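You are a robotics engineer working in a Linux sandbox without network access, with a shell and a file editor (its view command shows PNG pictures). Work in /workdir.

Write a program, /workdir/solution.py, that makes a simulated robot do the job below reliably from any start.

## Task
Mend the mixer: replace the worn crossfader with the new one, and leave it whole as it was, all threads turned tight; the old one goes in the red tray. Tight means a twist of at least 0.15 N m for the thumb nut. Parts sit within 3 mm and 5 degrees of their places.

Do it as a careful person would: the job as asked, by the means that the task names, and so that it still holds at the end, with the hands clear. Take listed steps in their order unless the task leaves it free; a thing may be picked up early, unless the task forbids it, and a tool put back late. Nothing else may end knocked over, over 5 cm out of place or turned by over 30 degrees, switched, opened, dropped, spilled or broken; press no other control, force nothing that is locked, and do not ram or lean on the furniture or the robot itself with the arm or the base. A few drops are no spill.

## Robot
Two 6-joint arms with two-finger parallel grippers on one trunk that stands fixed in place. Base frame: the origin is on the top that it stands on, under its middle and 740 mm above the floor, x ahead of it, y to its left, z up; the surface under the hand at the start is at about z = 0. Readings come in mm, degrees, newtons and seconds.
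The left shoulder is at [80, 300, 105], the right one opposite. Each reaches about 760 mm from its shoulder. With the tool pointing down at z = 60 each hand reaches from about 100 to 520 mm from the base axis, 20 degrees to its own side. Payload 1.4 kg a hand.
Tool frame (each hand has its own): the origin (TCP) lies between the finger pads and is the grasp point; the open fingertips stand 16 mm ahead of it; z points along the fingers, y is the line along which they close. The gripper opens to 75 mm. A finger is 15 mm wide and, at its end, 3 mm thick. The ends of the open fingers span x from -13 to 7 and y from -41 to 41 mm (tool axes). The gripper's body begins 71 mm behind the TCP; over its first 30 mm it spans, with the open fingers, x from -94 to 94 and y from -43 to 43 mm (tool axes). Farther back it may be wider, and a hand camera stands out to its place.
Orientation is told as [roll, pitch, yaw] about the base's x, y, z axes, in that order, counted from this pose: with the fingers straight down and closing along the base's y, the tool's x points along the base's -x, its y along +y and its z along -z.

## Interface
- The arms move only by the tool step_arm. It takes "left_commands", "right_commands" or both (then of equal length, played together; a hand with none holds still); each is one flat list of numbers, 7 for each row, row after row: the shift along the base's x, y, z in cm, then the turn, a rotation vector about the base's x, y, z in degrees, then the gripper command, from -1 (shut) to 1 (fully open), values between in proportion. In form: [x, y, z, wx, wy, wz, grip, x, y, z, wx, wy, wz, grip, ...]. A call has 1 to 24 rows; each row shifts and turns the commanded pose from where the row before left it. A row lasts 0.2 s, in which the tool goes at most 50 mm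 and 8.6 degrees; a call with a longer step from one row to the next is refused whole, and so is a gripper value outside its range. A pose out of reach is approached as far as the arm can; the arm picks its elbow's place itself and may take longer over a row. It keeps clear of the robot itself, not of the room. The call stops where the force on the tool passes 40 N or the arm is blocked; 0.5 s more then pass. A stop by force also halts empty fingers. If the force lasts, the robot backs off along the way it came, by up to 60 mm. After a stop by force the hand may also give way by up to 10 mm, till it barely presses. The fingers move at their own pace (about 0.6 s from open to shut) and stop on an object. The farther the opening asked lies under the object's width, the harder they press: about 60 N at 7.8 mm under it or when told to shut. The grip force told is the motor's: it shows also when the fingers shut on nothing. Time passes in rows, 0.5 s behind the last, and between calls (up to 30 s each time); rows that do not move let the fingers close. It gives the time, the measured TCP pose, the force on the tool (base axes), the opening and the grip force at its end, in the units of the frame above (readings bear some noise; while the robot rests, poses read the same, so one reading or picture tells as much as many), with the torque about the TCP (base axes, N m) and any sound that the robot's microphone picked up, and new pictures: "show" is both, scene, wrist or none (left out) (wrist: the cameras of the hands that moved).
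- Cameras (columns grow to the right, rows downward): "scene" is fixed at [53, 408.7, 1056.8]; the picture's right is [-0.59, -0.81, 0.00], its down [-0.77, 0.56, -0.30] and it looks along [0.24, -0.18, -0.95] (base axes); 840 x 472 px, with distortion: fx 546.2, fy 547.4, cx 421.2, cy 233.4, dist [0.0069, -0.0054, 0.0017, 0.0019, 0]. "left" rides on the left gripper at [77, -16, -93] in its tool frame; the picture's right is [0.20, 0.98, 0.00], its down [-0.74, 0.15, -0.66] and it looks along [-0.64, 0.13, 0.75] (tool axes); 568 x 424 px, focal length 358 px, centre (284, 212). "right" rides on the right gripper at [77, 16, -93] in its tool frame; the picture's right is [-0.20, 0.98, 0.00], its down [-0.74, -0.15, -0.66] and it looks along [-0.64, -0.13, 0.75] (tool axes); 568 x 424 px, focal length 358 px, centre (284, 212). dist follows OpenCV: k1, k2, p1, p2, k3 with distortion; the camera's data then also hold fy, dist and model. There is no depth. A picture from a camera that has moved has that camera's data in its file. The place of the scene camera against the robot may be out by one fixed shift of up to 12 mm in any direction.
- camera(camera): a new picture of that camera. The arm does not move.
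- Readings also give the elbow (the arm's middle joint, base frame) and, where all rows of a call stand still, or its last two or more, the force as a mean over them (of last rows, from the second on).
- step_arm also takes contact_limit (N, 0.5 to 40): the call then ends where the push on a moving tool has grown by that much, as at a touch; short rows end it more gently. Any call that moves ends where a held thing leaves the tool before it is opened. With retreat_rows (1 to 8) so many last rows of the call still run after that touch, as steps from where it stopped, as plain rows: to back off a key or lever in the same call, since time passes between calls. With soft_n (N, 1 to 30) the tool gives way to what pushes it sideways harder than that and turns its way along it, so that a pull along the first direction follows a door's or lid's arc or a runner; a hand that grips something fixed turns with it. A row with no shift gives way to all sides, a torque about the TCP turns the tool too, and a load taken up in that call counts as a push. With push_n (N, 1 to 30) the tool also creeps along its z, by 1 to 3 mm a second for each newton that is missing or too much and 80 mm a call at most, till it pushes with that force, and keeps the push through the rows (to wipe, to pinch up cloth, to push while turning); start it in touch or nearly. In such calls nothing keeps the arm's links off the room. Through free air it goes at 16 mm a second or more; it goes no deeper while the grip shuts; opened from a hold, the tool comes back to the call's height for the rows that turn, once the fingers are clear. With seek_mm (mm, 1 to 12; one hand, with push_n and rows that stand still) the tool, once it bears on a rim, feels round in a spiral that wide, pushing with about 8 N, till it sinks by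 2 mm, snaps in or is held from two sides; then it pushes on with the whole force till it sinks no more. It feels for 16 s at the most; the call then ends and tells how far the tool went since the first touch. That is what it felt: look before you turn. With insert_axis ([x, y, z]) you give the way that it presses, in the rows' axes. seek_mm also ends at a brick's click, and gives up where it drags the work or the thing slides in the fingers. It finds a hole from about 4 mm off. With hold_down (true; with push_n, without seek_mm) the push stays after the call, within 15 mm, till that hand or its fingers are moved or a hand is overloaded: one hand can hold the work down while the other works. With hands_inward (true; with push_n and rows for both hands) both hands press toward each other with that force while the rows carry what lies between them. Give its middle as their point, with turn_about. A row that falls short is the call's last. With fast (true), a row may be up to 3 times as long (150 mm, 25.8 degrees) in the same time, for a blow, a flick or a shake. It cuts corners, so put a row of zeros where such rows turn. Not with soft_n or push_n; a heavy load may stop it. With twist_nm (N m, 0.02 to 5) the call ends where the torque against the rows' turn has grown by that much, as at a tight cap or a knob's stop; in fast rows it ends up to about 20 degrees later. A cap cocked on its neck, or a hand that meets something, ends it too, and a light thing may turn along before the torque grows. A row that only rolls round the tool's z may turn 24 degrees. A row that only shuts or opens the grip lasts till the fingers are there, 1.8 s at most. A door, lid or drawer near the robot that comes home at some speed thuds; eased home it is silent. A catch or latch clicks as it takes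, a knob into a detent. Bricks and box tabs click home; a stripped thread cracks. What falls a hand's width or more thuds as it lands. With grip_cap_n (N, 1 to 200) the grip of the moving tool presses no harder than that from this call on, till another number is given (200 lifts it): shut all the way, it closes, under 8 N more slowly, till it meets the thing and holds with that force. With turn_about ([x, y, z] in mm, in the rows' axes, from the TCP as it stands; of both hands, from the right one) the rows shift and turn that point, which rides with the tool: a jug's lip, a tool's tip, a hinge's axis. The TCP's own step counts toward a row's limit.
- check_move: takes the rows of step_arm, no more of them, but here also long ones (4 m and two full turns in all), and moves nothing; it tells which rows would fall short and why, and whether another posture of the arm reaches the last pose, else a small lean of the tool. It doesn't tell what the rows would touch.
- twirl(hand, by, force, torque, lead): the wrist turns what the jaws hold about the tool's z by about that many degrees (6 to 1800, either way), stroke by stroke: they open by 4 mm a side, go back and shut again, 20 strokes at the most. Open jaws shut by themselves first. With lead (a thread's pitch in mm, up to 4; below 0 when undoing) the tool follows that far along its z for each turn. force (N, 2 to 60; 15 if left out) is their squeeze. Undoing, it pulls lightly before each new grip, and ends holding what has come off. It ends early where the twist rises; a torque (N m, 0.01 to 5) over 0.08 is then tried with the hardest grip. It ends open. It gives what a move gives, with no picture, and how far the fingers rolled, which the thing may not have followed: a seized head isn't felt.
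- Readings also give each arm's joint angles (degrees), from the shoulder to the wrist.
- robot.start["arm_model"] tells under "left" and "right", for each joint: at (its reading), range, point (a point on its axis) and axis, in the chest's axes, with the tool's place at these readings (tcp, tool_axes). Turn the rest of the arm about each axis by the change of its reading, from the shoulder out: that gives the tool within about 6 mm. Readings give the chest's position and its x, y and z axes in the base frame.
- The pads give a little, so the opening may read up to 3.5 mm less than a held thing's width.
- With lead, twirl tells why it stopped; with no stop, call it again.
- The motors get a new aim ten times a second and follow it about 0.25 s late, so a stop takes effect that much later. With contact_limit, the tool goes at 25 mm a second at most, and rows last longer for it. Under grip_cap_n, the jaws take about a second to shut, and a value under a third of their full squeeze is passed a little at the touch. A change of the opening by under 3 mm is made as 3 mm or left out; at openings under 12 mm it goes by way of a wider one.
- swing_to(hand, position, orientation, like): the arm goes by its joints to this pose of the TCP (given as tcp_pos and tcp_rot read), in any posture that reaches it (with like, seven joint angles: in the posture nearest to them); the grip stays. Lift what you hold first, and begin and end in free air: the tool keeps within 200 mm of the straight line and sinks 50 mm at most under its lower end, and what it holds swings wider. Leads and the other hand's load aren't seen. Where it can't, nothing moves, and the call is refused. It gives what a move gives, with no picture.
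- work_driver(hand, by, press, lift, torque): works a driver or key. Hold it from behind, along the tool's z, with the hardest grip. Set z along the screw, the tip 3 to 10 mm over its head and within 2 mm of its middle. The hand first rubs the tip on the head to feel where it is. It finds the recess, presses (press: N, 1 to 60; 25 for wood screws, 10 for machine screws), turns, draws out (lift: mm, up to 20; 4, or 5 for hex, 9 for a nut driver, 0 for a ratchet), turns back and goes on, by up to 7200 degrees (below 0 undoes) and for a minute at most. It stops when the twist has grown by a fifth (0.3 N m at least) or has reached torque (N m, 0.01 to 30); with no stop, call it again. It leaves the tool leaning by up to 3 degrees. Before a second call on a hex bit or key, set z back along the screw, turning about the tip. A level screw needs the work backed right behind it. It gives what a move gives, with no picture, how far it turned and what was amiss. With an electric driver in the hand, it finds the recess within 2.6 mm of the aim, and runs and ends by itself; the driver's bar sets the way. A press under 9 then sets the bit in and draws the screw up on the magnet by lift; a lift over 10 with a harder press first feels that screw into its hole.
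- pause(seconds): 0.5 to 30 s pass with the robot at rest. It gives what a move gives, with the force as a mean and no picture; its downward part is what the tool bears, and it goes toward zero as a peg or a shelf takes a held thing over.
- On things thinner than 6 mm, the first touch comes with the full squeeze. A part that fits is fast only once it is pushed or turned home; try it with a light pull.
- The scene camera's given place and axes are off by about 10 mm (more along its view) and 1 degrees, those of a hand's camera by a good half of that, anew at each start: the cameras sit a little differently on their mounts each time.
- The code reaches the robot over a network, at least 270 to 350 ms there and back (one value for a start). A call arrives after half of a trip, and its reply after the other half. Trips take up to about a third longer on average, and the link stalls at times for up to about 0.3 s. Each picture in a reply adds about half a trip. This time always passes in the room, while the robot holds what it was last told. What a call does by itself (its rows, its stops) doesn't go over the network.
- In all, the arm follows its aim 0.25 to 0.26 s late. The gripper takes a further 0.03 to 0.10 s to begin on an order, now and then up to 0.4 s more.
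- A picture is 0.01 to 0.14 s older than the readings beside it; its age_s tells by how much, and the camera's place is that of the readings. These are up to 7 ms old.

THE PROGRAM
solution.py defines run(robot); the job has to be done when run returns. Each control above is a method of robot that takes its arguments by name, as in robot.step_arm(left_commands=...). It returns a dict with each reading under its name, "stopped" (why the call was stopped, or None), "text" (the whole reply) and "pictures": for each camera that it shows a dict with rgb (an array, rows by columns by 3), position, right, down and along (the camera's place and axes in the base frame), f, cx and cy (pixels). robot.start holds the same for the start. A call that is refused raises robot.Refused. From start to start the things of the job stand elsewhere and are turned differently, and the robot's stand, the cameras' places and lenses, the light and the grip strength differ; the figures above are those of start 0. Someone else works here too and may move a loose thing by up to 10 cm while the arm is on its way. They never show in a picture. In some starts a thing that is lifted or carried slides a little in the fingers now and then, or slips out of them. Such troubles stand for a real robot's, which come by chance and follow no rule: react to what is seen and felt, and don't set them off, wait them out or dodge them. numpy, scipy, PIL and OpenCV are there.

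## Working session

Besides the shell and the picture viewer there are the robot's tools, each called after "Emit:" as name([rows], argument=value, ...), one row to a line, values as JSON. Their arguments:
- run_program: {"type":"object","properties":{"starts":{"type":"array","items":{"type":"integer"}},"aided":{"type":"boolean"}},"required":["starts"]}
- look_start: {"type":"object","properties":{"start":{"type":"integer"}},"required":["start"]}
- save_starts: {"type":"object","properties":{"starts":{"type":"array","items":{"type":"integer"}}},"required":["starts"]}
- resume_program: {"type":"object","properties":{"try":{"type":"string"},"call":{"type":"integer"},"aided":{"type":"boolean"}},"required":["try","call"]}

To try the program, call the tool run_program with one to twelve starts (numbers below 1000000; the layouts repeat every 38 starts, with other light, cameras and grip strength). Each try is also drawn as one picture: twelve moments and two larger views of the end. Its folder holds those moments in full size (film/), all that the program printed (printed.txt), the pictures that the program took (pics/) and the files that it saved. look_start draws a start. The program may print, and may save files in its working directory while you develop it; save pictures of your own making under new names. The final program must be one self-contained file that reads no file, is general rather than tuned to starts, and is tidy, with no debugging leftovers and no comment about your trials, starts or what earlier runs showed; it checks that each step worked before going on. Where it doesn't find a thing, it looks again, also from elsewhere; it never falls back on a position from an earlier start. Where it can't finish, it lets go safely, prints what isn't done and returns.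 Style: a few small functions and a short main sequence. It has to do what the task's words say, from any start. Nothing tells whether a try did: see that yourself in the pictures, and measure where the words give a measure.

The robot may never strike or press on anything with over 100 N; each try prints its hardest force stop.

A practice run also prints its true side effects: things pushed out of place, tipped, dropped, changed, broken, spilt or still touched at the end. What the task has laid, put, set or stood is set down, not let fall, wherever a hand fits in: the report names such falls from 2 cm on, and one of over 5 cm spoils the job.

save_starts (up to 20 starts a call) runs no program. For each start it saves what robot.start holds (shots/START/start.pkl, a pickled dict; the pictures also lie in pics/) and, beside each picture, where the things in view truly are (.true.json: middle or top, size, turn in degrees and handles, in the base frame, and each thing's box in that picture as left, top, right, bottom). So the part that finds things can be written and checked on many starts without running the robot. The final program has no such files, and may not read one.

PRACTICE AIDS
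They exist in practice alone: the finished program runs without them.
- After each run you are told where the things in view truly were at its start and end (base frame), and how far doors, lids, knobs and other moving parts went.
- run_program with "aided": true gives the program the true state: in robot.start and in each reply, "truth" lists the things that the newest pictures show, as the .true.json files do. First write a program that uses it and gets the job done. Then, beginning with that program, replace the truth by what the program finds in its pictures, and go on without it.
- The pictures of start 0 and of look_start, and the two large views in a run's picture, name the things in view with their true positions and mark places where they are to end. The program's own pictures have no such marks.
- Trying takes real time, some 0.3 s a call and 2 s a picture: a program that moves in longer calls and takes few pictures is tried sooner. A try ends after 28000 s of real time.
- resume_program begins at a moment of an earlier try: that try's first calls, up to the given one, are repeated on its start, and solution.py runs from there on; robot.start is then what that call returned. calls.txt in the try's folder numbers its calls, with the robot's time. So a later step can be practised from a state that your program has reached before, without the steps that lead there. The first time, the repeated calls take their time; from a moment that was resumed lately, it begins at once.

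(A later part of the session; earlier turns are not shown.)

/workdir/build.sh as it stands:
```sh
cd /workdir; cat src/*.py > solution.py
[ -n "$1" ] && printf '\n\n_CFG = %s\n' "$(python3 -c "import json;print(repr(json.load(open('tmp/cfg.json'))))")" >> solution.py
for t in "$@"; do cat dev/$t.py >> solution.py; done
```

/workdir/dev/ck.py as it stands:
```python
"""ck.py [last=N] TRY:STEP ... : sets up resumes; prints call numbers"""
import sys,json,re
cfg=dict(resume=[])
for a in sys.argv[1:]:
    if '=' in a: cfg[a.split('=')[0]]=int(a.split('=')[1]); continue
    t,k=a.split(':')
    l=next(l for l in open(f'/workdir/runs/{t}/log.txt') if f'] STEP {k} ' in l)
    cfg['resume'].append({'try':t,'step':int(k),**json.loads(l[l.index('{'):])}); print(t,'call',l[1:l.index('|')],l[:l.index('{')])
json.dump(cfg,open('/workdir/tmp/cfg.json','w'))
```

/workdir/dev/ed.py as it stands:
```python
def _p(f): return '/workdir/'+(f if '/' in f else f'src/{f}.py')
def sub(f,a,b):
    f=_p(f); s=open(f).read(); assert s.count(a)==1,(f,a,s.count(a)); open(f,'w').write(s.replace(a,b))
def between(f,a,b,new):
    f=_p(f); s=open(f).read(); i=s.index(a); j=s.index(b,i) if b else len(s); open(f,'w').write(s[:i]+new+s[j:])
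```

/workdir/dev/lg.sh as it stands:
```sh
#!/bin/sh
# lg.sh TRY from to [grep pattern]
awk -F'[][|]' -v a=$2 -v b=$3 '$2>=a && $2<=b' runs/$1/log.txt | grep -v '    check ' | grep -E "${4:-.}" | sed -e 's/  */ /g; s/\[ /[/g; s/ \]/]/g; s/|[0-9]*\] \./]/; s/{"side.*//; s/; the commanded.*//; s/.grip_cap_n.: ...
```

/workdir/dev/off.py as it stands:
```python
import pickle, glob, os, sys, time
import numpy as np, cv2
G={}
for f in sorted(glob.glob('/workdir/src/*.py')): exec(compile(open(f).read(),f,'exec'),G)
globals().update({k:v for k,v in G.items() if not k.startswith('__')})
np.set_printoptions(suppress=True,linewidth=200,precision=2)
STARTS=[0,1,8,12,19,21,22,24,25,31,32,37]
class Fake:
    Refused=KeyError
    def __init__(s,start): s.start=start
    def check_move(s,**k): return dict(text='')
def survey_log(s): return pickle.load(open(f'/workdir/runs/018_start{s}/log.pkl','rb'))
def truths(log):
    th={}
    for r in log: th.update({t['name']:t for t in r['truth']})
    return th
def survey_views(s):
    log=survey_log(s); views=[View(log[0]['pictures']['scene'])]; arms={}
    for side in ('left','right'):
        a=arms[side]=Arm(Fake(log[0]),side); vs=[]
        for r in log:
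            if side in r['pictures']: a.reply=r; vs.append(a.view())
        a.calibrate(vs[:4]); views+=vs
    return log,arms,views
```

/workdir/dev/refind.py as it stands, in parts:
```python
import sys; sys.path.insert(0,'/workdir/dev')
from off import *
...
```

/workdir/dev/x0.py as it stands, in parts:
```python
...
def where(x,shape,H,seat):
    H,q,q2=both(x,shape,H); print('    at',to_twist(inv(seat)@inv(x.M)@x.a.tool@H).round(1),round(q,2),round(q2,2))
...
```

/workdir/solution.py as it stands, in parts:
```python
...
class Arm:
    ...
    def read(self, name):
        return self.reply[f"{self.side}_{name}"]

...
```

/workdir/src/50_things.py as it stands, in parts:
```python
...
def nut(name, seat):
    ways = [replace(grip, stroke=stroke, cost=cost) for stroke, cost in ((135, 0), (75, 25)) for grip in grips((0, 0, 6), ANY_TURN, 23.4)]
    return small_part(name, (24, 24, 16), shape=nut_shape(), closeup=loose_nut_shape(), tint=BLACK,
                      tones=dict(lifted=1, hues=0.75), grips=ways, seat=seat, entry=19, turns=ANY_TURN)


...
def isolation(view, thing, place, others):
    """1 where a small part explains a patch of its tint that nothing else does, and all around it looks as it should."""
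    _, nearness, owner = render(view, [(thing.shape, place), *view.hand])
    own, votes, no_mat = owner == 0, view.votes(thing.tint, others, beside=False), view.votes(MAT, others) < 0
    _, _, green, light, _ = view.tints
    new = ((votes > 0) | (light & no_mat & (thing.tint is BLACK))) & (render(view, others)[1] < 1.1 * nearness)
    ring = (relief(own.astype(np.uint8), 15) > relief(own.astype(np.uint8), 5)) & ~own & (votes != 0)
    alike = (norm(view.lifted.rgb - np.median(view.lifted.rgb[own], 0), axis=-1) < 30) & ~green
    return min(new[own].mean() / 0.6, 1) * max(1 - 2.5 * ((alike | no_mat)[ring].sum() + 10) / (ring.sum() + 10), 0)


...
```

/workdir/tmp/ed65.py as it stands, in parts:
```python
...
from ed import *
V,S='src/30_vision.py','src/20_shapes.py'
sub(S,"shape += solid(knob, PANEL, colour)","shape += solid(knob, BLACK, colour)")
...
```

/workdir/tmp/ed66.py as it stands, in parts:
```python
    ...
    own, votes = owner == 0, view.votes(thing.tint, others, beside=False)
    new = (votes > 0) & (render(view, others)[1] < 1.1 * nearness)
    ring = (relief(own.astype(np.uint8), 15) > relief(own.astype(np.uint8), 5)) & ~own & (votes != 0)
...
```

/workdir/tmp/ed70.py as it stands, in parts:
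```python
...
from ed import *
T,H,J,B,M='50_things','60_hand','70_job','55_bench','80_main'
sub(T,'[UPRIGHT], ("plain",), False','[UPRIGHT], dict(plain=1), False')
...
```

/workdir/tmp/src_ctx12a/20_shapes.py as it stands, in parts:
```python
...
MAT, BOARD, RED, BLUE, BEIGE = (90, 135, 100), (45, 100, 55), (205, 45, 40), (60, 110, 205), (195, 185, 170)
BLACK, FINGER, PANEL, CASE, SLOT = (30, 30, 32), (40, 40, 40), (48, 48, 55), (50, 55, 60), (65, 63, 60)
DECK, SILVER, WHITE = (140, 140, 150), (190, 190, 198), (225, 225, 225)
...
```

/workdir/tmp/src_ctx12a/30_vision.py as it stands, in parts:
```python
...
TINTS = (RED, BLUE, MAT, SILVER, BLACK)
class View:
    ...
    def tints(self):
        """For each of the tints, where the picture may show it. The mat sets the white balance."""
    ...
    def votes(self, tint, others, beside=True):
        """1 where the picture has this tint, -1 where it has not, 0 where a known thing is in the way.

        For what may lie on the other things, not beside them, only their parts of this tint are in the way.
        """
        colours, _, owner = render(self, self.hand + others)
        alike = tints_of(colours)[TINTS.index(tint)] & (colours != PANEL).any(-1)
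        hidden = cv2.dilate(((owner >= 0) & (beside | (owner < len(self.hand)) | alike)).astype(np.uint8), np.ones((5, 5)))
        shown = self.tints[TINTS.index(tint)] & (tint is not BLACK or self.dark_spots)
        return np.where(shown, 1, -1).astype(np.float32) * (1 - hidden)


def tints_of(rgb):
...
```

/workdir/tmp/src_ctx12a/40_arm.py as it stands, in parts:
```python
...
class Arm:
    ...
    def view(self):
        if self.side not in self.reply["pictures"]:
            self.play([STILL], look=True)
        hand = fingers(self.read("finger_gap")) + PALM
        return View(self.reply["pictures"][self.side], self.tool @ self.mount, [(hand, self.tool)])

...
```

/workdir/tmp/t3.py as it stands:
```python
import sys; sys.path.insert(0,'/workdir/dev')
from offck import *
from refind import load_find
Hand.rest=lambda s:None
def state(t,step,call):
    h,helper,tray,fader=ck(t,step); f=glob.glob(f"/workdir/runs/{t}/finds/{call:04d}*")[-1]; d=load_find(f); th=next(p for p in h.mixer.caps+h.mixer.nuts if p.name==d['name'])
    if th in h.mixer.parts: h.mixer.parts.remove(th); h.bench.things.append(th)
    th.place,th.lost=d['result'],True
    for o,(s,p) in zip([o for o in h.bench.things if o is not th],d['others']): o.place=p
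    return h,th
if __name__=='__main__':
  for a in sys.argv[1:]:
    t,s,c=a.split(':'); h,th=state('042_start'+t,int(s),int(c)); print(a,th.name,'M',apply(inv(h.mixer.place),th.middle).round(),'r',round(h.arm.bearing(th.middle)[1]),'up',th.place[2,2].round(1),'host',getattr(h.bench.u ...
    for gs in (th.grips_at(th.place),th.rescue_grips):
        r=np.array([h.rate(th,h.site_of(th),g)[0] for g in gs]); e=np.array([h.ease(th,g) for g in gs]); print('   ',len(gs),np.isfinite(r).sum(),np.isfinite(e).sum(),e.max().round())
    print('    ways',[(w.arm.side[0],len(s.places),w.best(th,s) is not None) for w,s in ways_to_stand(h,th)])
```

View /workdir/tmp/o.png

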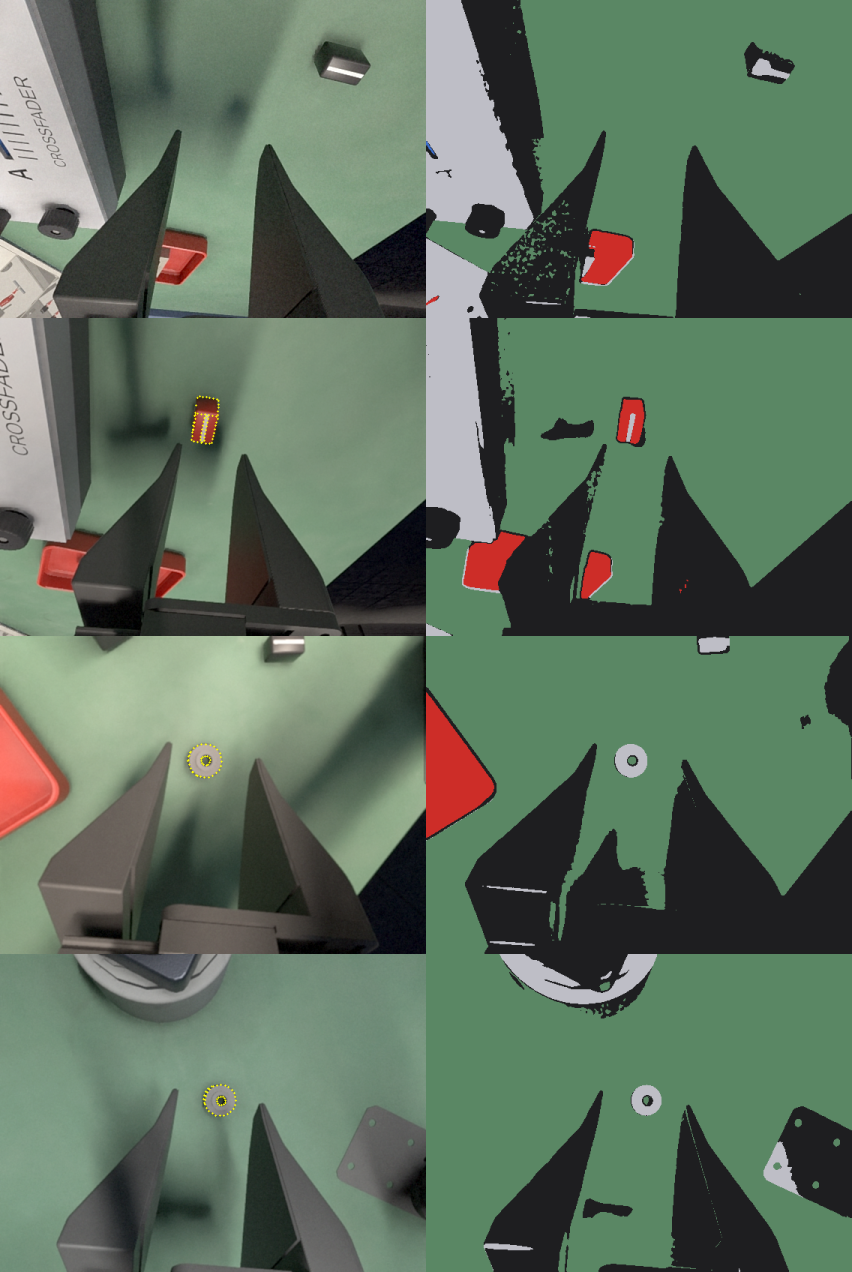

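```bash
cd /workdir && cat > tmp/ed71.py <<'E'
import sys,re; sys.path.insert(0,'/workdir/dev')
from ed import *
T,H,J,B,M,V='50_things','60_hand','70_job','55_bench','80_main','30_vision'
sub(V,'''        shown = self.tints[TINTS.index(tint)] & (tint is not BLACK or self.dark_spots)
''','''        shown = self.tints[TINTS.index(tint)]
        if tint is BLACK:
            shown = np.where(owner >= 0, shown & self.dark_spots, shown | self.tints[TINTS.index(SILVER)])
''')
sub(V,'''only their parts of this tint are in the way.
''','''only their parts of this tint are in the way.
        Black may shine light on the mat; on other things it has to be darker than they are.
''')
sub(T,'''    _, _, green, light, _ = view.tints
    new = ((votes > 0) | (light & no_mat & (thing.tint is BLACK))) & (render''','''    new = (votes > 0) & (render''')
sub(T,'< 30) & ~green','< 30) & ~view.tints[TINTS.index(MAT)]')
sub(T,'lifted=1, hues=0.75','lifted=1, hues=0.8')
E
python3 tmp/ed71.py; python3 dev/refind.py 041_start112:590 | cut -c1-110 | grep -v ' s0.00'; (python3 dev/regress.py '038_start5*,038_start6[1-5]' cap > tmp/rg1.txt 2>&1 &) ; python3 dev/regress.py '038_start6[6-8],038_start7*' nut > tmp/rg2.txt 2>&1; sleep 45; cut -c1-150 tmp/rg1.txt | tail -8; cut -c1-150 tmp/rg2.txt | tail -8
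```

```text
/workdir/runs/041_start112/finds/0590_left-cap.pkl old (array([262.95, 242.65,  -5.42]), -47)
16 trials
  v0 [200. 279.  -5.] 126 -> [201. 274.  -5.] 131 up1.00 s0.66
  v0 [200. 279.  13.] 126 -> [201. 274.  13.] 132 up-1.00 s0.59
  v0 [193. 274.   2.] -48 -> [194. 280. -12.] -49 up-0.00 s0.39
cap 15 [0.45 0.46 0.52 0.64] trials 5.0
red cap 6 [0.72 0.72 0.73 0.74] trials 4.0
38 s
nut 23 [0.47 0.49 0.5  0.57] trials 5.0
30 s
```

```bash
cd /workdir && python3 dev/ck.py cap=4200 && sh build.sh rec && python3 -c "
import ast;ast.parse(open('/workdir/solution.py').read())" && python3 tmp/t3.py 8:1:109
```

```text
8:1:109 left cap M [-15. 124.  70.] r 410 up -1.0 host mixer
    24 1 1 17.0
    864 58 48 39.0
    ways [('r', 641, False), ('r', 691, True), ('l', 641, False), ('l', 691, False), ('l', 12234, False), ('r', 3000, True), ('l', 3000, False)]
```

Emit:
run_program(starts=[99,107,105,108,114,115,116,120,122,133,136,151])

```text
start 99: the program ran to its end; ended at 2168 s after 800 calls; force stops 0; side effects: none; picture: runs/043_start99/film.png
truly, at the start (base frame, mm): scratch mixer middle [468.0, 77.0, 38.0], turned -143.0 degrees; face plate middle [423.0, 137.0, 69.0], turned -143.0 degrees; new crossfader middle [262.0, -43.0, 10.0], turned 103.0 degrees; thumb nut middle [463.0, 225.0, 69.0], turned -143.0 degrees; black fader cap middle [474.0, 129.0, 72.0], turned -143.0 degrees; thumb nut middle [327.0, 123.0, 69.0], turned -143.0 degrees; black fader cap middle [417.0, 85.0, 72.0], turned -143.0 degrees; red fader cap middle [404.0, 162.0, 72.0], turned -143.0 degrees; worn crossfader middle [404.0, 162.0, 54.0], turned -143.0 degrees; scrap tray top [371.0, 362.0, 4.0], turned -126.0 degrees; cable tie tub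 middle [460.0, -346.0, 56.0], turned -135.0 degrees; red tray middle [371.0, 362.0, 13.0], turned -126.0 degrees; jack packet middle [368.0, -424.0, 20.0], turned -128.0 degrees; contact cleaner tin middle [283.0, -509.0, 70.0], turned -135.0 degrees
truly, at the end (base frame, mm): scratch mixer middle [468.0, 77.0, 38.0], turned -143.0 degrees; face plate middle [424.0, 137.0, 69.0], turned -143.0 degrees; thumb nut middle [463.0, 225.0, 69.0], turned 39.0 degrees; black fader cap middle [474.0, 129.0, 72.0], turned -144.0 degrees; thumb nut middle [327.0, 124.0, 69.0], turned -49.0 degrees; black fader cap middle [417.0, 86.0, 72.0], turned -143.0 degrees; red fader cap middle [404.0, 162.0, 72.0], turned -143.0 degrees; worn crossfader middle [368.0, 360.0, 23.0], turned -126.0 degrees; scrap tray top [371.0, 362.0, 4.0], turned -126.0 degrees; red tray middle [371.0, 362.0, 13.0], turned -126.0 degrees; contact cleaner tin middle [283.0, -509.0, 70.0], turned -135.0 degrees; jack packet middle [368.0, -424.0, 20.0], turned -128.0 degrees; cable tie tub middle [460.0, -346.0, 56.0], turned -135.0 degrees
[459] Trouble: the left nut is not where it was.
[800] The mixer is mended.

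start 107: the program ran to its end; ended at 2669 s after 1081 calls; force stops 0; side effects: none; picture: runs/043_start107/film.png
truly, at the start (base frame, mm): scratch mixer middle [240.0, 23.0, 38.0], turned 172.0 degrees; face plate middle [249.0, 97.0, 69.0], turned 172.0 degrees; new crossfader middle [25.0, -137.0, 10.0], turned 107.0 degrees; thumb nut middle [340.0, 133.0, 69.0], turned 172.0 degrees; black fader cap middle [280.0, 56.0, 72.0], turned 172.0 degrees; thumb nut middle [171.0, 155.0, 69.0], turned 172.0 degrees; black fader cap middle [209.0, 65.0, 72.0], turned 172.0 degrees; red fader cap middle [254.0, 129.0, 72.0], turned 172.0 degrees; scrap tray top [482.0, 111.0, 4.0], turned -162.0 degrees; red tray middle [482.0, 111.0, 13.0], turned -162.0 degrees; leaflet middle [611.0, -208.0, 133.0], turned 166.0 degrees
truly, at the end (base frame, mm): scratch mixer middle [240.0, 23.0, 38.0], turned 172.0 degrees; face plate middle [250.0, 98.0, 69.0], turned 172.0 degrees; new crossfader middle [254.0, 129.0, 54.0], turned 172.0 degrees; thumb nut middle [340.0, 133.0, 69.0], turned -86.0 degrees; black fader cap middle [281.0, 56.0, 72.0], turned -8.0 degrees; thumb nut middle [172.0, 155.0, 69.0], turned -55.0 degrees; black fader cap middle [209.0, 65.0, 72.0], turned 172.0 degrees; red fader cap middle [254.0, 129.0, 72.0], turned 172.0 degrees; worn crossfader middle [490.0, 111.0, 23.0], turned 45.0 degrees; scrap tray top [488.0, 111.0, 4.0], turned -165.0 degrees; cable tie tub middle [-70.0, -420.0, 56.0], turned 180.0 degrees; red tray middle [488.0, 111.0, 13.0], turned -165.0 degrees
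[94] Trouble: a pose is out of reach.
[267] Trouble: stopped in row 24 (left hand): the held thing left the tool; the commanded pose is now the measured o
[1081] The mixer is mended.

start 105: the program ran to its end; ended at 2622 s after 967 calls; force stops 1, the hardest at 40 N; side effects: none; picture: runs/043_start105/film.png
truly, at the start (base frame, mm): scratch mixer middle [372.0, 72.0, 38.0], turned -144.0 degrees; face plate middle [328.0, 133.0, 69.0], turned -144.0 degrees; new crossfader middle [196.0, 222.0, 10.0], turned 58.0 degrees; thumb nut middle [369.0, 221.0, 69.0], turned -144.0 degrees; black fader cap middle [379.0, 124.0, 72.0], turned -144.0 degrees; thumb nut middle [232.0, 120.0, 69.0], turned -144.0 degrees; black fader cap middle [321.0, 81.0, 72.0], turned -144.0 degrees; red fader cap middle [309.0, 158.0, 72.0], turned -144.0 degrees; worn crossfader middle [309.0, 158.0, 54.0], turned -144.0 degrees; scrap tray top [476.0, 364.0, 4.0], turned -65.0 degrees; cable tie tub middle [460.0, -346.0, 56.0], turned -135.0 degrees; red tray middle [476.0, 364.0, 13.0], turned -65.0 degrees; jack packet middle [368.0, -424.0, 20.0], turned -128.0 degrees; contact cleaner tin middle [283.0, -509.0, 70.0], turned -135.0 degrees; leaflet middle [851.0, 256.0, 133.0], turned -122.0 degrees
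truly, at the end (base frame, mm): scratch mixer middle [373.0, 73.0, 38.0], turned -144.0 degrees; face plate middle [328.0, 133.0, 69.0], turned -144.0 degrees; new crossfader middle [310.0, 159.0, 54.0], turned -144.0 degrees; thumb nut middle [370.0, 221.0, 69.0], turned -31.0 degrees; black fader cap middle [380.0, 124.0, 72.0], turned -143.0 degrees; thumb nut middle [232.0, 121.0, 69.0], turned -77.0 degrees; black fader cap middle [322.0, 82.0, 72.0], turned -143.0 degrees; red fader cap middle [310.0, 159.0, 72.0], turned -144.0 degrees; worn crossfader middle [479.0, 369.0, 23.0], turned -64.0 degrees; contact cleaner tin middle [283.0, -509.0, 70.0], turned -135.0 degrees; jack packet middle [368.0, -424.0, 20.0], turned -128.0 degrees; cable tie tub middle [460.0, -346.0, 56.0], turned -135.0 degrees; red tray middle [476.0, 364.0, 13.0], turned -65.0 degrees
[60] Trouble: stopped in row 5 (left hand): the held thing left the tool; the commanded pose is now the measured on
[349] Trouble: the fingers do not get around the new crossfader.
[529] Trouble: the left nut does not go onto its seat.
[562] Trouble: the fingers missed the left nut.
[850] Trouble: stopped in row 1 (left hand): the force on the tool passed its limit at 40 N (the readings are from a
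[967] The mixer is mended.

start 108: the program ran to its end; ended at 2164 s after 821 calls; force stops 1, the hardest at 50 N; side effects: none; picture: runs/043_start108/film.png
truly, at the start (base frame, mm): scratch mixer middle [253.0, 168.0, 38.0], turned 177.0 degrees; face plate middle [257.0, 242.0, 69.0], turned 177.0 degrees; new crossfader middle [122.0, -106.0, 10.0], turned -63.0 degrees; thumb nut middle [345.0, 285.0, 69.0], turned 177.0 degrees; black fader cap middle [291.0, 204.0, 72.0], turned 177.0 degrees; thumb nut middle [175.0, 294.0, 69.0], turned 177.0 degrees; black fader cap middle [219.0, 208.0, 72.0], turned 177.0 degrees; red fader cap middle [259.0, 274.0, 72.0], turned 177.0 degrees; scrap tray top [506.0, 53.0, 4.0], turned 141.0 degrees; leaflet middle [523.0, -323.0, 133.0], turned -178.0 degrees; red tray middle [506.0, 53.0, 13.0], turned 141.0 degrees
truly, at the end (base frame, mm): scratch mixer middle [254.0, 168.0, 38.0], turned 177.0 degrees; face plate middle [258.0, 242.0, 69.0], turned 176.0 degrees; new crossfader middle [261.0, 275.0, 54.0], turned -3.0 degrees; thumb nut middle [346.0, 285.0, 69.0], turned 53.0 degrees; black fader cap middle [292.0, 204.0, 72.0], turned -4.0 degrees; thumb nut middle [177.0, 295.0, 69.0], turned -106.0 degrees; black fader cap middle [221.0, 208.0, 72.0], turned 177.0 degrees; red fader cap middle [261.0, 275.0, 72.0], turned 177.0 degrees; worn crossfader middle [497.0, 60.0, 23.0], turned 36.0 degrees; scrap tray top [506.0, 53.0, 4.0], turned 141.0 degrees; cable tie tub middle [-70.0, -420.0, 56.0], turned 180.0 degrees; leaflet middle [523.0, -323.0, 133.0], turned -178.0 degrees; red tray middle [506.0, 53.0, 13.0], turned 141.0 degrees
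[426] Trouble: stopped in row 20 (left hand): the force on the tool passed its limit at 50 N (the readings are from 
[821] The mixer is mended.

start 114: the program ran to its end; ended at 1998 s after 714 calls; force stops 0; side effects: none; picture: runs/043_start114/film.png
truly, at the start (base frame, mm): scratch mixer middle [370.0, 19.0, 38.0], turned -159.0 degrees; face plate middle [343.0, 90.0, 69.0], turned -159.0 degrees; new crossfader middle [262.0, 275.0, 10.0], turned 133.0 degrees; thumb nut middle [407.0, 163.0, 69.0], turned -159.0 degrees; black fader cap middle [390.0, 68.0, 72.0], turned -159.0 degrees; thumb nut middle [247.0, 104.0, 69.0], turned -159.0 degrees; black fader cap middle [323.0, 42.0, 72.0], turned -159.0 degrees; red fader cap middle [332.0, 120.0, 72.0], turned -159.0 degrees; scrap tray top [396.0, 368.0, 4.0], turned -51.0 degrees; cable tie tub middle [460.0, -346.0, 56.0], turned -135.0 degrees; red tray middle [396.0, 368.0, 13.0], turned -51.0 degrees; jack packet middle [368.0, -424.0, 20.0], turned -128.0 degrees; contact cleaner tin middle [283.0, -509.0, 70.0], turned -135.0 degrees; leaflet middle [716.0, 250.0, 133.0], turned -120.0 degrees
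truly, at the end (base frame, mm): scratch mixer middle [370.0, 19.0, 38.0], turned -160.0 degrees; face plate middle [345.0, 91.0, 69.0], turned -159.0 degrees; new crossfader middle [333.0, 120.0, 54.0], turned 21.0 degrees; thumb nut middle [407.0, 163.0, 69.0], turned -48.0 degrees; black fader cap middle [390.0, 68.0, 72.0], turned -160.0 degrees; black fader cap middle [323.0, 43.0, 72.0], turned -160.0 degrees; red fader cap middle [333.0, 120.0, 72.0], turned -159.0 degrees; worn crossfader middle [395.0, 369.0, 23.0], turned 130.0 degrees; scrap tray top [396.0, 368.0, 4.0], turned -51.0 degrees; contact cleaner tin middle [283.0, -509.0, 70.0], turned -135.0 degrees; jack packet middle [368.0, -424.0, 20.0], turned -128.0 degrees; red tray middle [396.0, 368.0, 13.0], turned -51.0 degrees; cable tie tub middle [460.0, -346.0, 56.0], turned -135.0 degrees
[714] The mixer is mended.

start 115: the program ran to its end; ended at 2222 s after 771 calls; force stops 0; side effects: none; picture: runs/043_start115/film.png
truly, at the start (base frame, mm): scratch mixer middle [295.0, 89.0, 38.0], turned -139.0 degrees; face plate middle [246.0, 145.0, 69.0], turned -139.0 degrees; new crossfader middle [125.0, -33.0, 10.0], turned -70.0 degrees; thumb nut middle [279.0, 237.0, 69.0], turned -139.0 degrees; black fader cap middle [297.0, 141.0, 72.0], turned -139.0 degrees; thumb nut middle [151.0, 125.0, 69.0], turned -139.0 degrees; black fader cap middle [243.0, 94.0, 72.0], turned -139.0 degrees; red fader cap middle [225.0, 169.0, 72.0], turned -139.0 degrees; worn crossfader middle [225.0, 169.0, 54.0], turned -139.0 degrees; scrap tray top [395.0, 347.0, 4.0], turned 151.0 degrees; red tray middle [395.0, 347.0, 13.0], turned 151.0 degrees; cable tie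 tub middle [389.0, -346.0, 56.0], turned -135.0 degrees; jack packet middle [297.0, -424.0, 20.0], turned -128.0 degrees; leaflet middle [718.0, 267.0, 133.0], turned -156.0 degrees; contact cleaner tin middle [212.0, -509.0, 70.0], turned -135.0 degrees
truly, at the end (base frame, mm): scratch mixer middle [291.0, 89.0, 38.0], turned -137.0 degrees; face plate middle [241.0, 144.0, 69.0], turned -138.0 degrees; new crossfader middle [219.0, 168.0, 54.0], turned 43.0 degrees; thumb nut middle [271.0, 236.0, 69.0], turned -46.0 degrees; black fader cap middle [292.0, 141.0, 72.0], turned -138.0 degrees; black fader cap middle [239.0, 93.0, 72.0], turned -138.0 degrees; red fader cap middle [219.0, 168.0, 72.0], turned 43.0 degrees; worn crossfader middle [397.0, 347.0, 23.0], turned 152.0 degrees; scrap tray top [395.0, 347.0, 4.0], turned 151.0 degrees; jack packet middle [297.0, -424.0, 20.0], turned -128.0 degrees; contact cleaner tin middle [212.0, -509.0, 70.0], turned -135.0 degrees; cable tie tub middle [389.0, -346.0, 56.0], turned -135.0 degrees; red tray middle [395.0, 347.0, 13.0], turned 151.0 degrees
[61] Trouble: the fingers do not get around the new crossfader.
[193] Trouble: stopped in row 13 (left hand): the held thing left the tool; the commanded pose is now the measured o
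[771] The mixer is mended.

start 116: the program ran to its end; ended at 1988 s after 767 calls; force stops 0; side effects: none; picture: runs/043_start116/film.png
truly, at the start (base frame, mm): scratch mixer middle [330.0, 68.0, 38.0], turned -135.0 degrees; face plate middle [277.0, 121.0, 69.0], turned -135.0 degrees; new crossfader middle [100.0, 58.0, 10.0], turned -4.0 degrees; thumb nut middle [304.0, 214.0, 69.0], turned -135.0 degrees; black fader cap middle [328.0, 120.0, 72.0], turned -135.0 degrees; thumb nut middle [183.0, 94.0, 69.0], turned -135.0 degrees; black fader cap middle [277.0, 69.0, 72.0], turned -135.0 degrees; red fader cap middle [254.0, 144.0, 72.0], turned -135.0 degrees; worn crossfader middle [254.0, 144.0, 54.0], turned -135.0 degrees; scrap tray top [402.0, 316.0, 4.0], turned -101.0 degrees; red tray middle [402.0, 316.0, 13.0], turned -101.0 degrees; cable tie tub middle [354.0, -382.0, 56.0], turned -135.0 degrees; jack packet middle [262.0, -460.0, 20.0], turned -128.0 degrees; leaflet middle [774.0, 220.0, 133.0], turned -126.0 degrees
truly, at the end (base frame, mm): scratch mixer middle [328.0, 67.0, 38.0], turned -134.0 degrees; face plate middle [276.0, 120.0, 69.0], turned -134.0 degrees; new crossfader middle [252.0, 142.0, 54.0], turned -134.0 degrees; thumb nut middle [300.0, 213.0, 69.0], turned -83.0 degrees; black fader cap middle [326.0, 120.0, 72.0], turned -134.0 degrees; thumb nut middle [181.0, 92.0, 69.0], turned -60.0 degrees; black fader cap middle [276.0, 68.0, 72.0], turned -132.0 degrees; red fader cap middle [252.0, 142.0, 72.0], turned -133.0 degrees; worn crossfader middle [402.0, 315.0, 23.0], turned -100.0 degrees; scrap tray top [402.0, 316.0, 4.0], turned -101.0 degrees; cable tie tub middle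 [354.0, -382.0, 56.0], turned -135.0 degrees; jack packet middle [262.0, -460.0, 20.0], turned -128.0 degrees; red tray middle [402.0, 316.0, 13.0], turned -101.0 degrees
[767] The mixer is mended.

start 120: the program ran to its end; ended at 1992 s after 712 calls; force stops 0; side effects: none; picture: runs/043_start120/film.png
truly, at the start (base frame, mm): scratch mixer middle [371.0, 144.0, 38.0], turned -125.0 degrees; face plate middle [310.0, 187.0, 69.0], turned -125.0 degrees; new crossfader middle [152.0, 56.0, 10.0], turned 112.0 degrees; thumb nut middle [320.0, 283.0, 69.0], turned -125.0 degrees; black fader cap middle [361.0, 195.0, 72.0], turned -125.0 degrees; thumb nut middle [222.0, 144.0, 69.0], turned -125.0 degrees; black fader cap middle [319.0, 136.0, 72.0], turned -125.0 degrees; red fader cap middle [283.0, 205.0, 72.0], turned -125.0 degrees; worn crossfader middle [283.0, 205.0, 54.0], turned -125.0 degrees; scrap tray top [469.0, 425.0, 4.0], turned -125.0 degrees; cable tie tub middle [460.0, -346.0, 56.0], turned -135.0 degrees; jack packet middle [368.0, -424.0, 20.0], turned -128.0 degrees; red tray middle [469.0, 425.0, 13.0], turned -125.0 degrees; leaflet middle [807.0, 269.0, 133.0], turned -146.0 degrees
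truly, at the end (base frame, mm): scratch mixer middle [371.0, 145.0, 38.0], turned -125.0 degrees; face plate middle [309.0, 188.0, 69.0], turned -125.0 degrees; new crossfader middle [284.0, 207.0, 54.0], turned 55.0 degrees; thumb nut middle [321.0, 285.0, 69.0], turned -23.0 degrees; black fader cap middle [361.0, 196.0, 72.0], turned -126.0 degrees; thumb nut middle [223.0, 146.0, 69.0], turned -28.0 degrees; black fader cap middle [319.0, 137.0, 72.0], turned -126.0 degrees; red fader cap middle [284.0, 207.0, 72.0], turned -126.0 degrees; worn crossfader middle [467.0, 425.0, 23.0], turned -96.0 degrees; contact cleaner tin middle [283.0, -509.0, 70.0], turned -135.0 degrees; jack packet middle [368.0, -424.0, 20.0], turned -128.0 degrees; cable tie tub middle [460.0, -346.0, 56.0], turned -135.0 degrees; red tray middle [469.0, 425.0, 13.0], turned -125.0 degrees
[344] Trouble: the fingers do not get around the new crossfader.
[712] The mixer is mended.

start 122: the program ran to its end; ended at 2117 s after 758 calls; force stops 0; side effects: none; picture: runs/043_start122/film.png
truly, at the start (base frame, mm): scratch mixer middle [378.0, -279.0, 38.0], turned -40.0 degrees; face plate middle [329.0, -336.0, 69.0], turned -40.0 degrees; new crossfader middle [625.0, -299.0, 10.0], turned 101.0 degrees; thumb nut middle [234.0, -317.0, 69.0], turned -40.0 degrees; black fader cap middle [326.0, -285.0, 72.0], turned -40.0 degrees; thumb nut middle [364.0, -427.0, 69.0], turned -40.0 degrees; black fader cap middle [381.0, -331.0, 72.0], turned -40.0 degrees; red fader cap middle [309.0, -361.0, 72.0], turned -40.0 degrees; worn crossfader middle [309.0, -361.0, 54.0], turned -40.0 degrees; scrap tray top [161.0, -120.0, 4.0], turned -20.0 degrees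; red tray middle [161.0, -120.0, 13.0], turned -20.0 degrees; leaflet middle [440.0, 224.0, 133.0], turned -56.0 degrees; gaffer roll middle [64.0, 700.0, 24.0], turned -45.0 degrees
truly, at the end (base frame, mm): scratch mixer middle [378.0, -280.0, 38.0], turned -40.0 degrees; face plate middle [330.0, -338.0, 69.0], turned -40.0 degrees; new crossfader middle [310.0, -362.0, 54.0], turned -40.0 degrees; thumb nut middle [235.0, -319.0, 69.0], turned 58.0 degrees; black fader cap middle [326.0, -286.0, 72.0], turned -40.0 degrees; thumb nut middle [365.0, -428.0, 69.0], turned 57.0 degrees; black fader cap middle [381.0, -332.0, 72.0], turned 141.0 degrees; red fader cap middle [310.0, -362.0, 72.0], turned -39.0 degrees; worn crossfader middle [168.0, -120.0, 23.0], turned 160.0 degrees; red tray middle [161.0, -120.0, 13.0], turned -20.0 degrees; leaflet middle [440.0, 224.0, 133.0], turned -56.0 degrees; gaffer roll middle [64.0, 700.0, 24.0], turned -45.0 degrees
[660] Trouble: there is no way to move the right cap.
[758] The mixer is mended.

start 133: the program ran to its end; ended at 4416 s after 2948 calls; force stops 0; side effects: none; picture: runs/043_start133/film.png
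truly, at the start (base frame, mm): scratch mixer middle [249.0, 42.0, 38.0], turned -178.0 degrees; face plate middle [246.0, 117.0, 69.0], turned -178.0 degrees; new crossfader middle [74.0, -107.0, 10.0], turned -54.0 degrees; thumb nut middle [329.0, 167.0, 69.0], turned -178.0 degrees; black fader cap middle [283.0, 82.0, 72.0], turned -178.0 degrees; thumb nut middle [159.0, 161.0, 69.0], turned -178.0 degrees; black fader cap middle [211.0, 79.0, 72.0], turned -178.0 degrees; red fader cap middle [245.0, 149.0, 72.0], turned -178.0 degrees; worn crossfader middle [245.0, 149.0, 54.0], turned -178.0 degrees; scrap tray top [504.0, 48.0, 4.0], turned -155.0 degrees; red tray middle [504.0, 48.0, 13.0], turned -155.0 degrees; leaflet middle [662.0, -233.0, 133.0], turned -177.0 degrees; cable tie tub middle [-70.0, -420.0, 56.0], turned 180.0 degrees
truly, at the end (base frame, mm): scratch mixer middle [248.0, 43.0, 38.0], turned -178.0 degrees; face plate middle [247.0, 118.0, 69.0], turned -178.0 degrees; new crossfader middle [245.0, 150.0, 54.0], turned 2.0 degrees; thumb nut middle [329.0, 168.0, 69.0], turned -120.0 degrees; black fader cap middle [283.0, 82.0, 72.0], turned -178.0 degrees; thumb nut middle [159.0, 161.0, 69.0], turned -131.0 degrees; black fader cap middle [211.0, 79.0, 72.0], turned -178.0 degrees; red fader cap middle [17.0, -193.0, 7.0], turned 39.0 degrees; worn crossfader middle [509.0, 45.0, 23.0], turned 175.0 degrees; scrap tray top [505.0, 48.0, 4.0], turned -155.0 degrees; cable tie tub middle [-70.0, -420.0, 56.0], turned 180.0 degrees; jack packet middle [-190.0, -410.0, 20.0], turned -173.0 degrees; red tray middle [505.0, 48.0, 13.0], turned -155.0 degrees; contact cleaner tin middle [-310.0, -410.0, 70.0], turned 180.0 degrees
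[332] Trouble: a pose is out of reach.
[1293] Trouble: the red cap does not stand.
[2522] Trouble: stopped in row 9 (right hand): the held thing left the tool; the commanded pose is now the measured o
, show=show, **options)
                 ~~~~~~~~~~~~~~~~~~~^^^^^^^^^^^^^^^^^^^^^^^^^^^^^^^^^^^^^^^^^^^^^
  File "solution.py", line 1905, in g
    if _S['t'] > _S.get('cap', 1e9): raise RuntimeError('practice time cap')
                                     ^^^^^^^^^^^^^^^^^^^^^^^^^^^^^^^^^^^^^^^
RuntimeError: practice time cap

start 136: the program ran to its end; ended at 2273 s after 851 calls; force stops 0; side effects: none; picture: runs/043_start136/film.png
truly, at the start (base frame, mm): scratch mixer middle [312.0, -217.0, 38.0], turned 127.0 degrees; face plate middle [372.0, -172.0, 69.0], turned 127.0 degrees; new crossfader middle [136.0, -111.0, 10.0], turned -164.0 degrees; thumb nut middle [461.0, -212.0, 69.0], turned 127.0 degrees; black fader cap middle [364.0, -223.0, 72.0], turned 127.0 degrees; thumb nut middle [358.0, -76.0, 69.0], turned 127.0 degrees; black fader cap middle [321.0, -166.0, 72.0], turned 127.0 degrees; red fader cap middle [398.0, -153.0, 72.0], turned 127.0 degrees; worn crossfader middle [398.0, -153.0, 54.0], turned 127.0 degrees; scrap tray top [447.0, -440.0, 4.0], turned 114.0 degrees; red tray middle [447.0, -440.0, 13.0], turned 114.0 degrees; leaflet middle [290.0, -652.0, 133.0], turned 148.0 degrees
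truly, at the end (base frame, mm): scratch mixer middle [312.0, -217.0, 38.0], turned 127.0 degrees; face plate middle [372.0, -172.0, 69.0], turned 127.0 degrees; new crossfader middle [398.0, -153.0, 54.0], turned 127.0 degrees; thumb nut middle [461.0, -212.0, 69.0], turned -167.0 degrees; black fader cap middle [364.0, -223.0, 72.0], turned 127.0 degrees; thumb nut middle [359.0, -76.0, 69.0], turned -147.0 degrees; black fader cap middle [321.0, -166.0, 72.0], turned 128.0 degrees; red fader cap middle [398.0, -153.0, 72.0], turned 127.0 degrees; worn crossfader middle [449.0, -441.0, 23.0], turned -67.0 degrees; scrap tray top [447.0, -440.0, 4.0], turned 114.0 degrees; red tray middle [447.0, -440.0, 13.0], turned 114.0 degrees; leaflet middle [290.0, -652.0, 133.0], turned 148.0 degrees
[504] Trouble: the fingers do not get around the left nut.
[611] Trouble: the fingers do not get around the right nut.
[851] The mixer is mended.

start 151: the program ran to its end; ended at 3351 s after 1105 calls; force stops 0; side effects: none; picture: runs/043_start151/film.png
truly, at the start (base frame, mm): scratch mixer middle [368.0, -209.0, 38.0], turned 128.0 degrees; face plate middle [427.0, -163.0, 69.0], turned 128.0 degrees; new crossfader middle [-9.0, -195.0, 10.0], turned -117.0 degrees; thumb nut middle [516.0, -202.0, 69.0], turned 128.0 degrees; black fader cap middle [420.0, -214.0, 72.0], turned 128.0 degrees; thumb nut middle [412.0, -67.0, 69.0], turned 128.0 degrees; black fader cap middle [376.0, -157.0, 72.0], turned 128.0 degrees; red fader cap middle [452.0, -144.0, 72.0], turned 128.0 degrees; worn crossfader middle [452.0, -144.0, 54.0], turned 128.0 degrees; scrap tray top [417.0, -571.0, 4.0], turned 157.0 degrees; red tray middle [417.0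, -571.0, 13.0], turned 157.0 degrees
truly, at the end (base frame, mm): scratch mixer middle [367.0, -209.0, 38.0], turned 128.0 degrees; face plate middle [427.0, -163.0, 69.0], turned 128.0 degrees; new crossfader middle [452.0, -144.0, 54.0], turned -52.0 degrees; thumb nut middle [508.0, -191.0, 73.0], turned -21.0 degrees; black fader cap middle [424.0, -394.0, 9.0], turned 30.0 degrees; thumb nut middle [542.0, -372.0, 8.0], turned -152.0 degrees; black fader cap middle [345.0, -433.0, 9.0], turned -164.0 degrees; red fader cap middle [484.0, -333.0, 9.0], turned 135.0 degrees; worn crossfader middle [422.0, -568.0, 23.0], turned 158.0 degrees; scrap tray top [417.0, -571.0, 4.0], turned 157.0 degrees; red tray middle [417.0, -571.0, 13.0], turned 157.0 degrees
[30] Trouble: the fingers missed the new crossfader.
[107] Trouble: the fingers do not get around the new crossfader.
[287] Trouble: the fingers lost the left nut.
[666] Trouble: the left nut is not on its stud.
[717] Trouble: the left nut is not to be seen.
[810] Trouble: the fingers do not get around the left nut.
[876] Trouble: stopped in row 5 (right hand): the held thing left the tool; the commanded pose is now the measured o
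[928] Trouble: the fingers do not get around the left nut.
[947] Trouble: the left nut is not on its stud.
[999] Trouble: the left nut is not to be seen.
[1105] Not done: screw on the left nut, screw on the right nut, press on the left cap, press on the right cap, press
```

```bash
cd /workdir; W=135 sh dev/lg.sh 043_start151 625 668 'STEP|PRINT|plan|track|level|SINKS|inspect|gap 0\.|twist' | sed 's/left nut //' | head -48
```

```text
[631|1652] feel_level level 2.2
[632|1655] track True q=0.33 moved [-0.4 -0.6 0. 0. -0. 0.] miss [4.8 -5. -33.]
[633|1659] track True q=0.29 moved [1.4 0.1 0. -0. 0. 0.] miss [6.6 -2.5 -21.5]
[634|1662] track True q=0.28 moved [-3.1 1.1 -0. -0. -0. 0.] miss [1. -1.7 -21.]
[637|1665] plan w23.4 lean20 to [507.5 -196.1 75.5] roll 11->-70
[640|1674] inspect q=0.01 moved [-0. -0. -0. -0. 0. -0.]
[640|1674] track True q=0.62 moved [3.3 -10.2 10.4 1.8 -3.4 0.3] miss [1.8 1.2 -21.]
[641|1678] track True q=0.63 moved [-0.5 -1.1 -0.4 -0. -0. 0.] miss [2.9 2. -20.8]
[641|1678] inspect q=0.14 moved [-0.2 -2. -0.9 -0.1 0. -0.]
[642|1682] track True q=0.58 moved [-0.7 0.7 -0.2 0.1 -0.2 -0.1] miss [2.9 2. -20.8]
[642|1682] inspect q=0.19 moved [0.2 1.9 0.8 0.1 -0. 0.]
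[643|1685] track True q=0.56 moved [0. 0.7 -0.3 -0. -0. 0.1] miss [2.8 2. -20.8]
[643|1685] inspect q=0.18 moved [0.2 2. 0.9 0.1 -0. 0.]
[644|1689] track True q=0.57 moved [-0.3 -0. 0.2 0.1 0.1 -0.] miss [2.9 2. -20.8]
[644|1689] inspect q=0.11 moved [0.1 1.7 0.8 0.1 -0. 0.]
[645|1692] track True q=0.58 moved [0.3 -0.1 0.1 -0. -0.1 0.1] miss [3.1 2.1 -20.7]
[645|1692] inspect q=0.14 moved [0.1 1.2 0.5 0.1 -0. 0.]
[648|1701] SINKS True [-0.1 2.6 3.9] entry-depth 6.199999999999999
[652|1704] plan w23.4 lean20 to [509.7 -206.1 85.3] roll -40->-40
[654|1711] track True q=0.61 moved [-0.4 4.1 0. 0.7 0.1 0.3] miss [4.4 9. -78.]
[655|1715] track True q=0.57 moved [-1.5 -1.6 1.5 -0.5 0.1 -0.5] miss [12.9 11.1 -39.4]
[656|1718] track True q=0.40 moved [-3. -1.3 1.5 -0.7 1.1 0.4] miss [2.3 4.2 -20.4]
[657|1722] track True q=0.45 moved [-1.5 -0.3 0.9 -0.2 0.8 0.2] miss [4.7 3.7 -18.9]
[658|1725] track True q=0.44 moved [-0.2 -0. 0.5 -0. 0.1 0.1] miss [5.8 4.2 -21.4]
[661|1734] track True q=0.59 moved [10.2 12.4 -3.5 1.6 -2. -0.3] miss [15.5 9.7 -53.9]
[662|1737] track True q=0.40 moved [-1.3 -0.7 0.8 -0.1 0. -0.2] miss [12.9 -2.9 -32.2]
[663|1741] track True q=0.33 moved [0.6 -0.7 -1.5 2. -1.3 -2.1] miss [9.9 -2.8 -22.2]
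[664|1744] track True q=0.35 moved [0.2 0.6 0.4 0.5 -0.4 0.5] miss [6.7 1.2 -22.6]
[666] r 21 d [7.3 16. -5.2] [12.2 -0.4 -77.] -> [505.7 -193.9 114.4] [8.1 -26.8 -28.1] gap 0.0 F [-1.2 -1.2 -0.2] Tz -0.02 {cap25, 'twi
[666|1756] PRINT Trouble: the is not on its stud.
[667] r 1 d [0.9 1.4 -0.2] [0.5 -0.3 0.4] -> [506.6 -193.3 114.1] [8.2 -26.8 -28.1] gap 0.0 F [-1.7 -0.8 -0.3] Tz 0.02 
```

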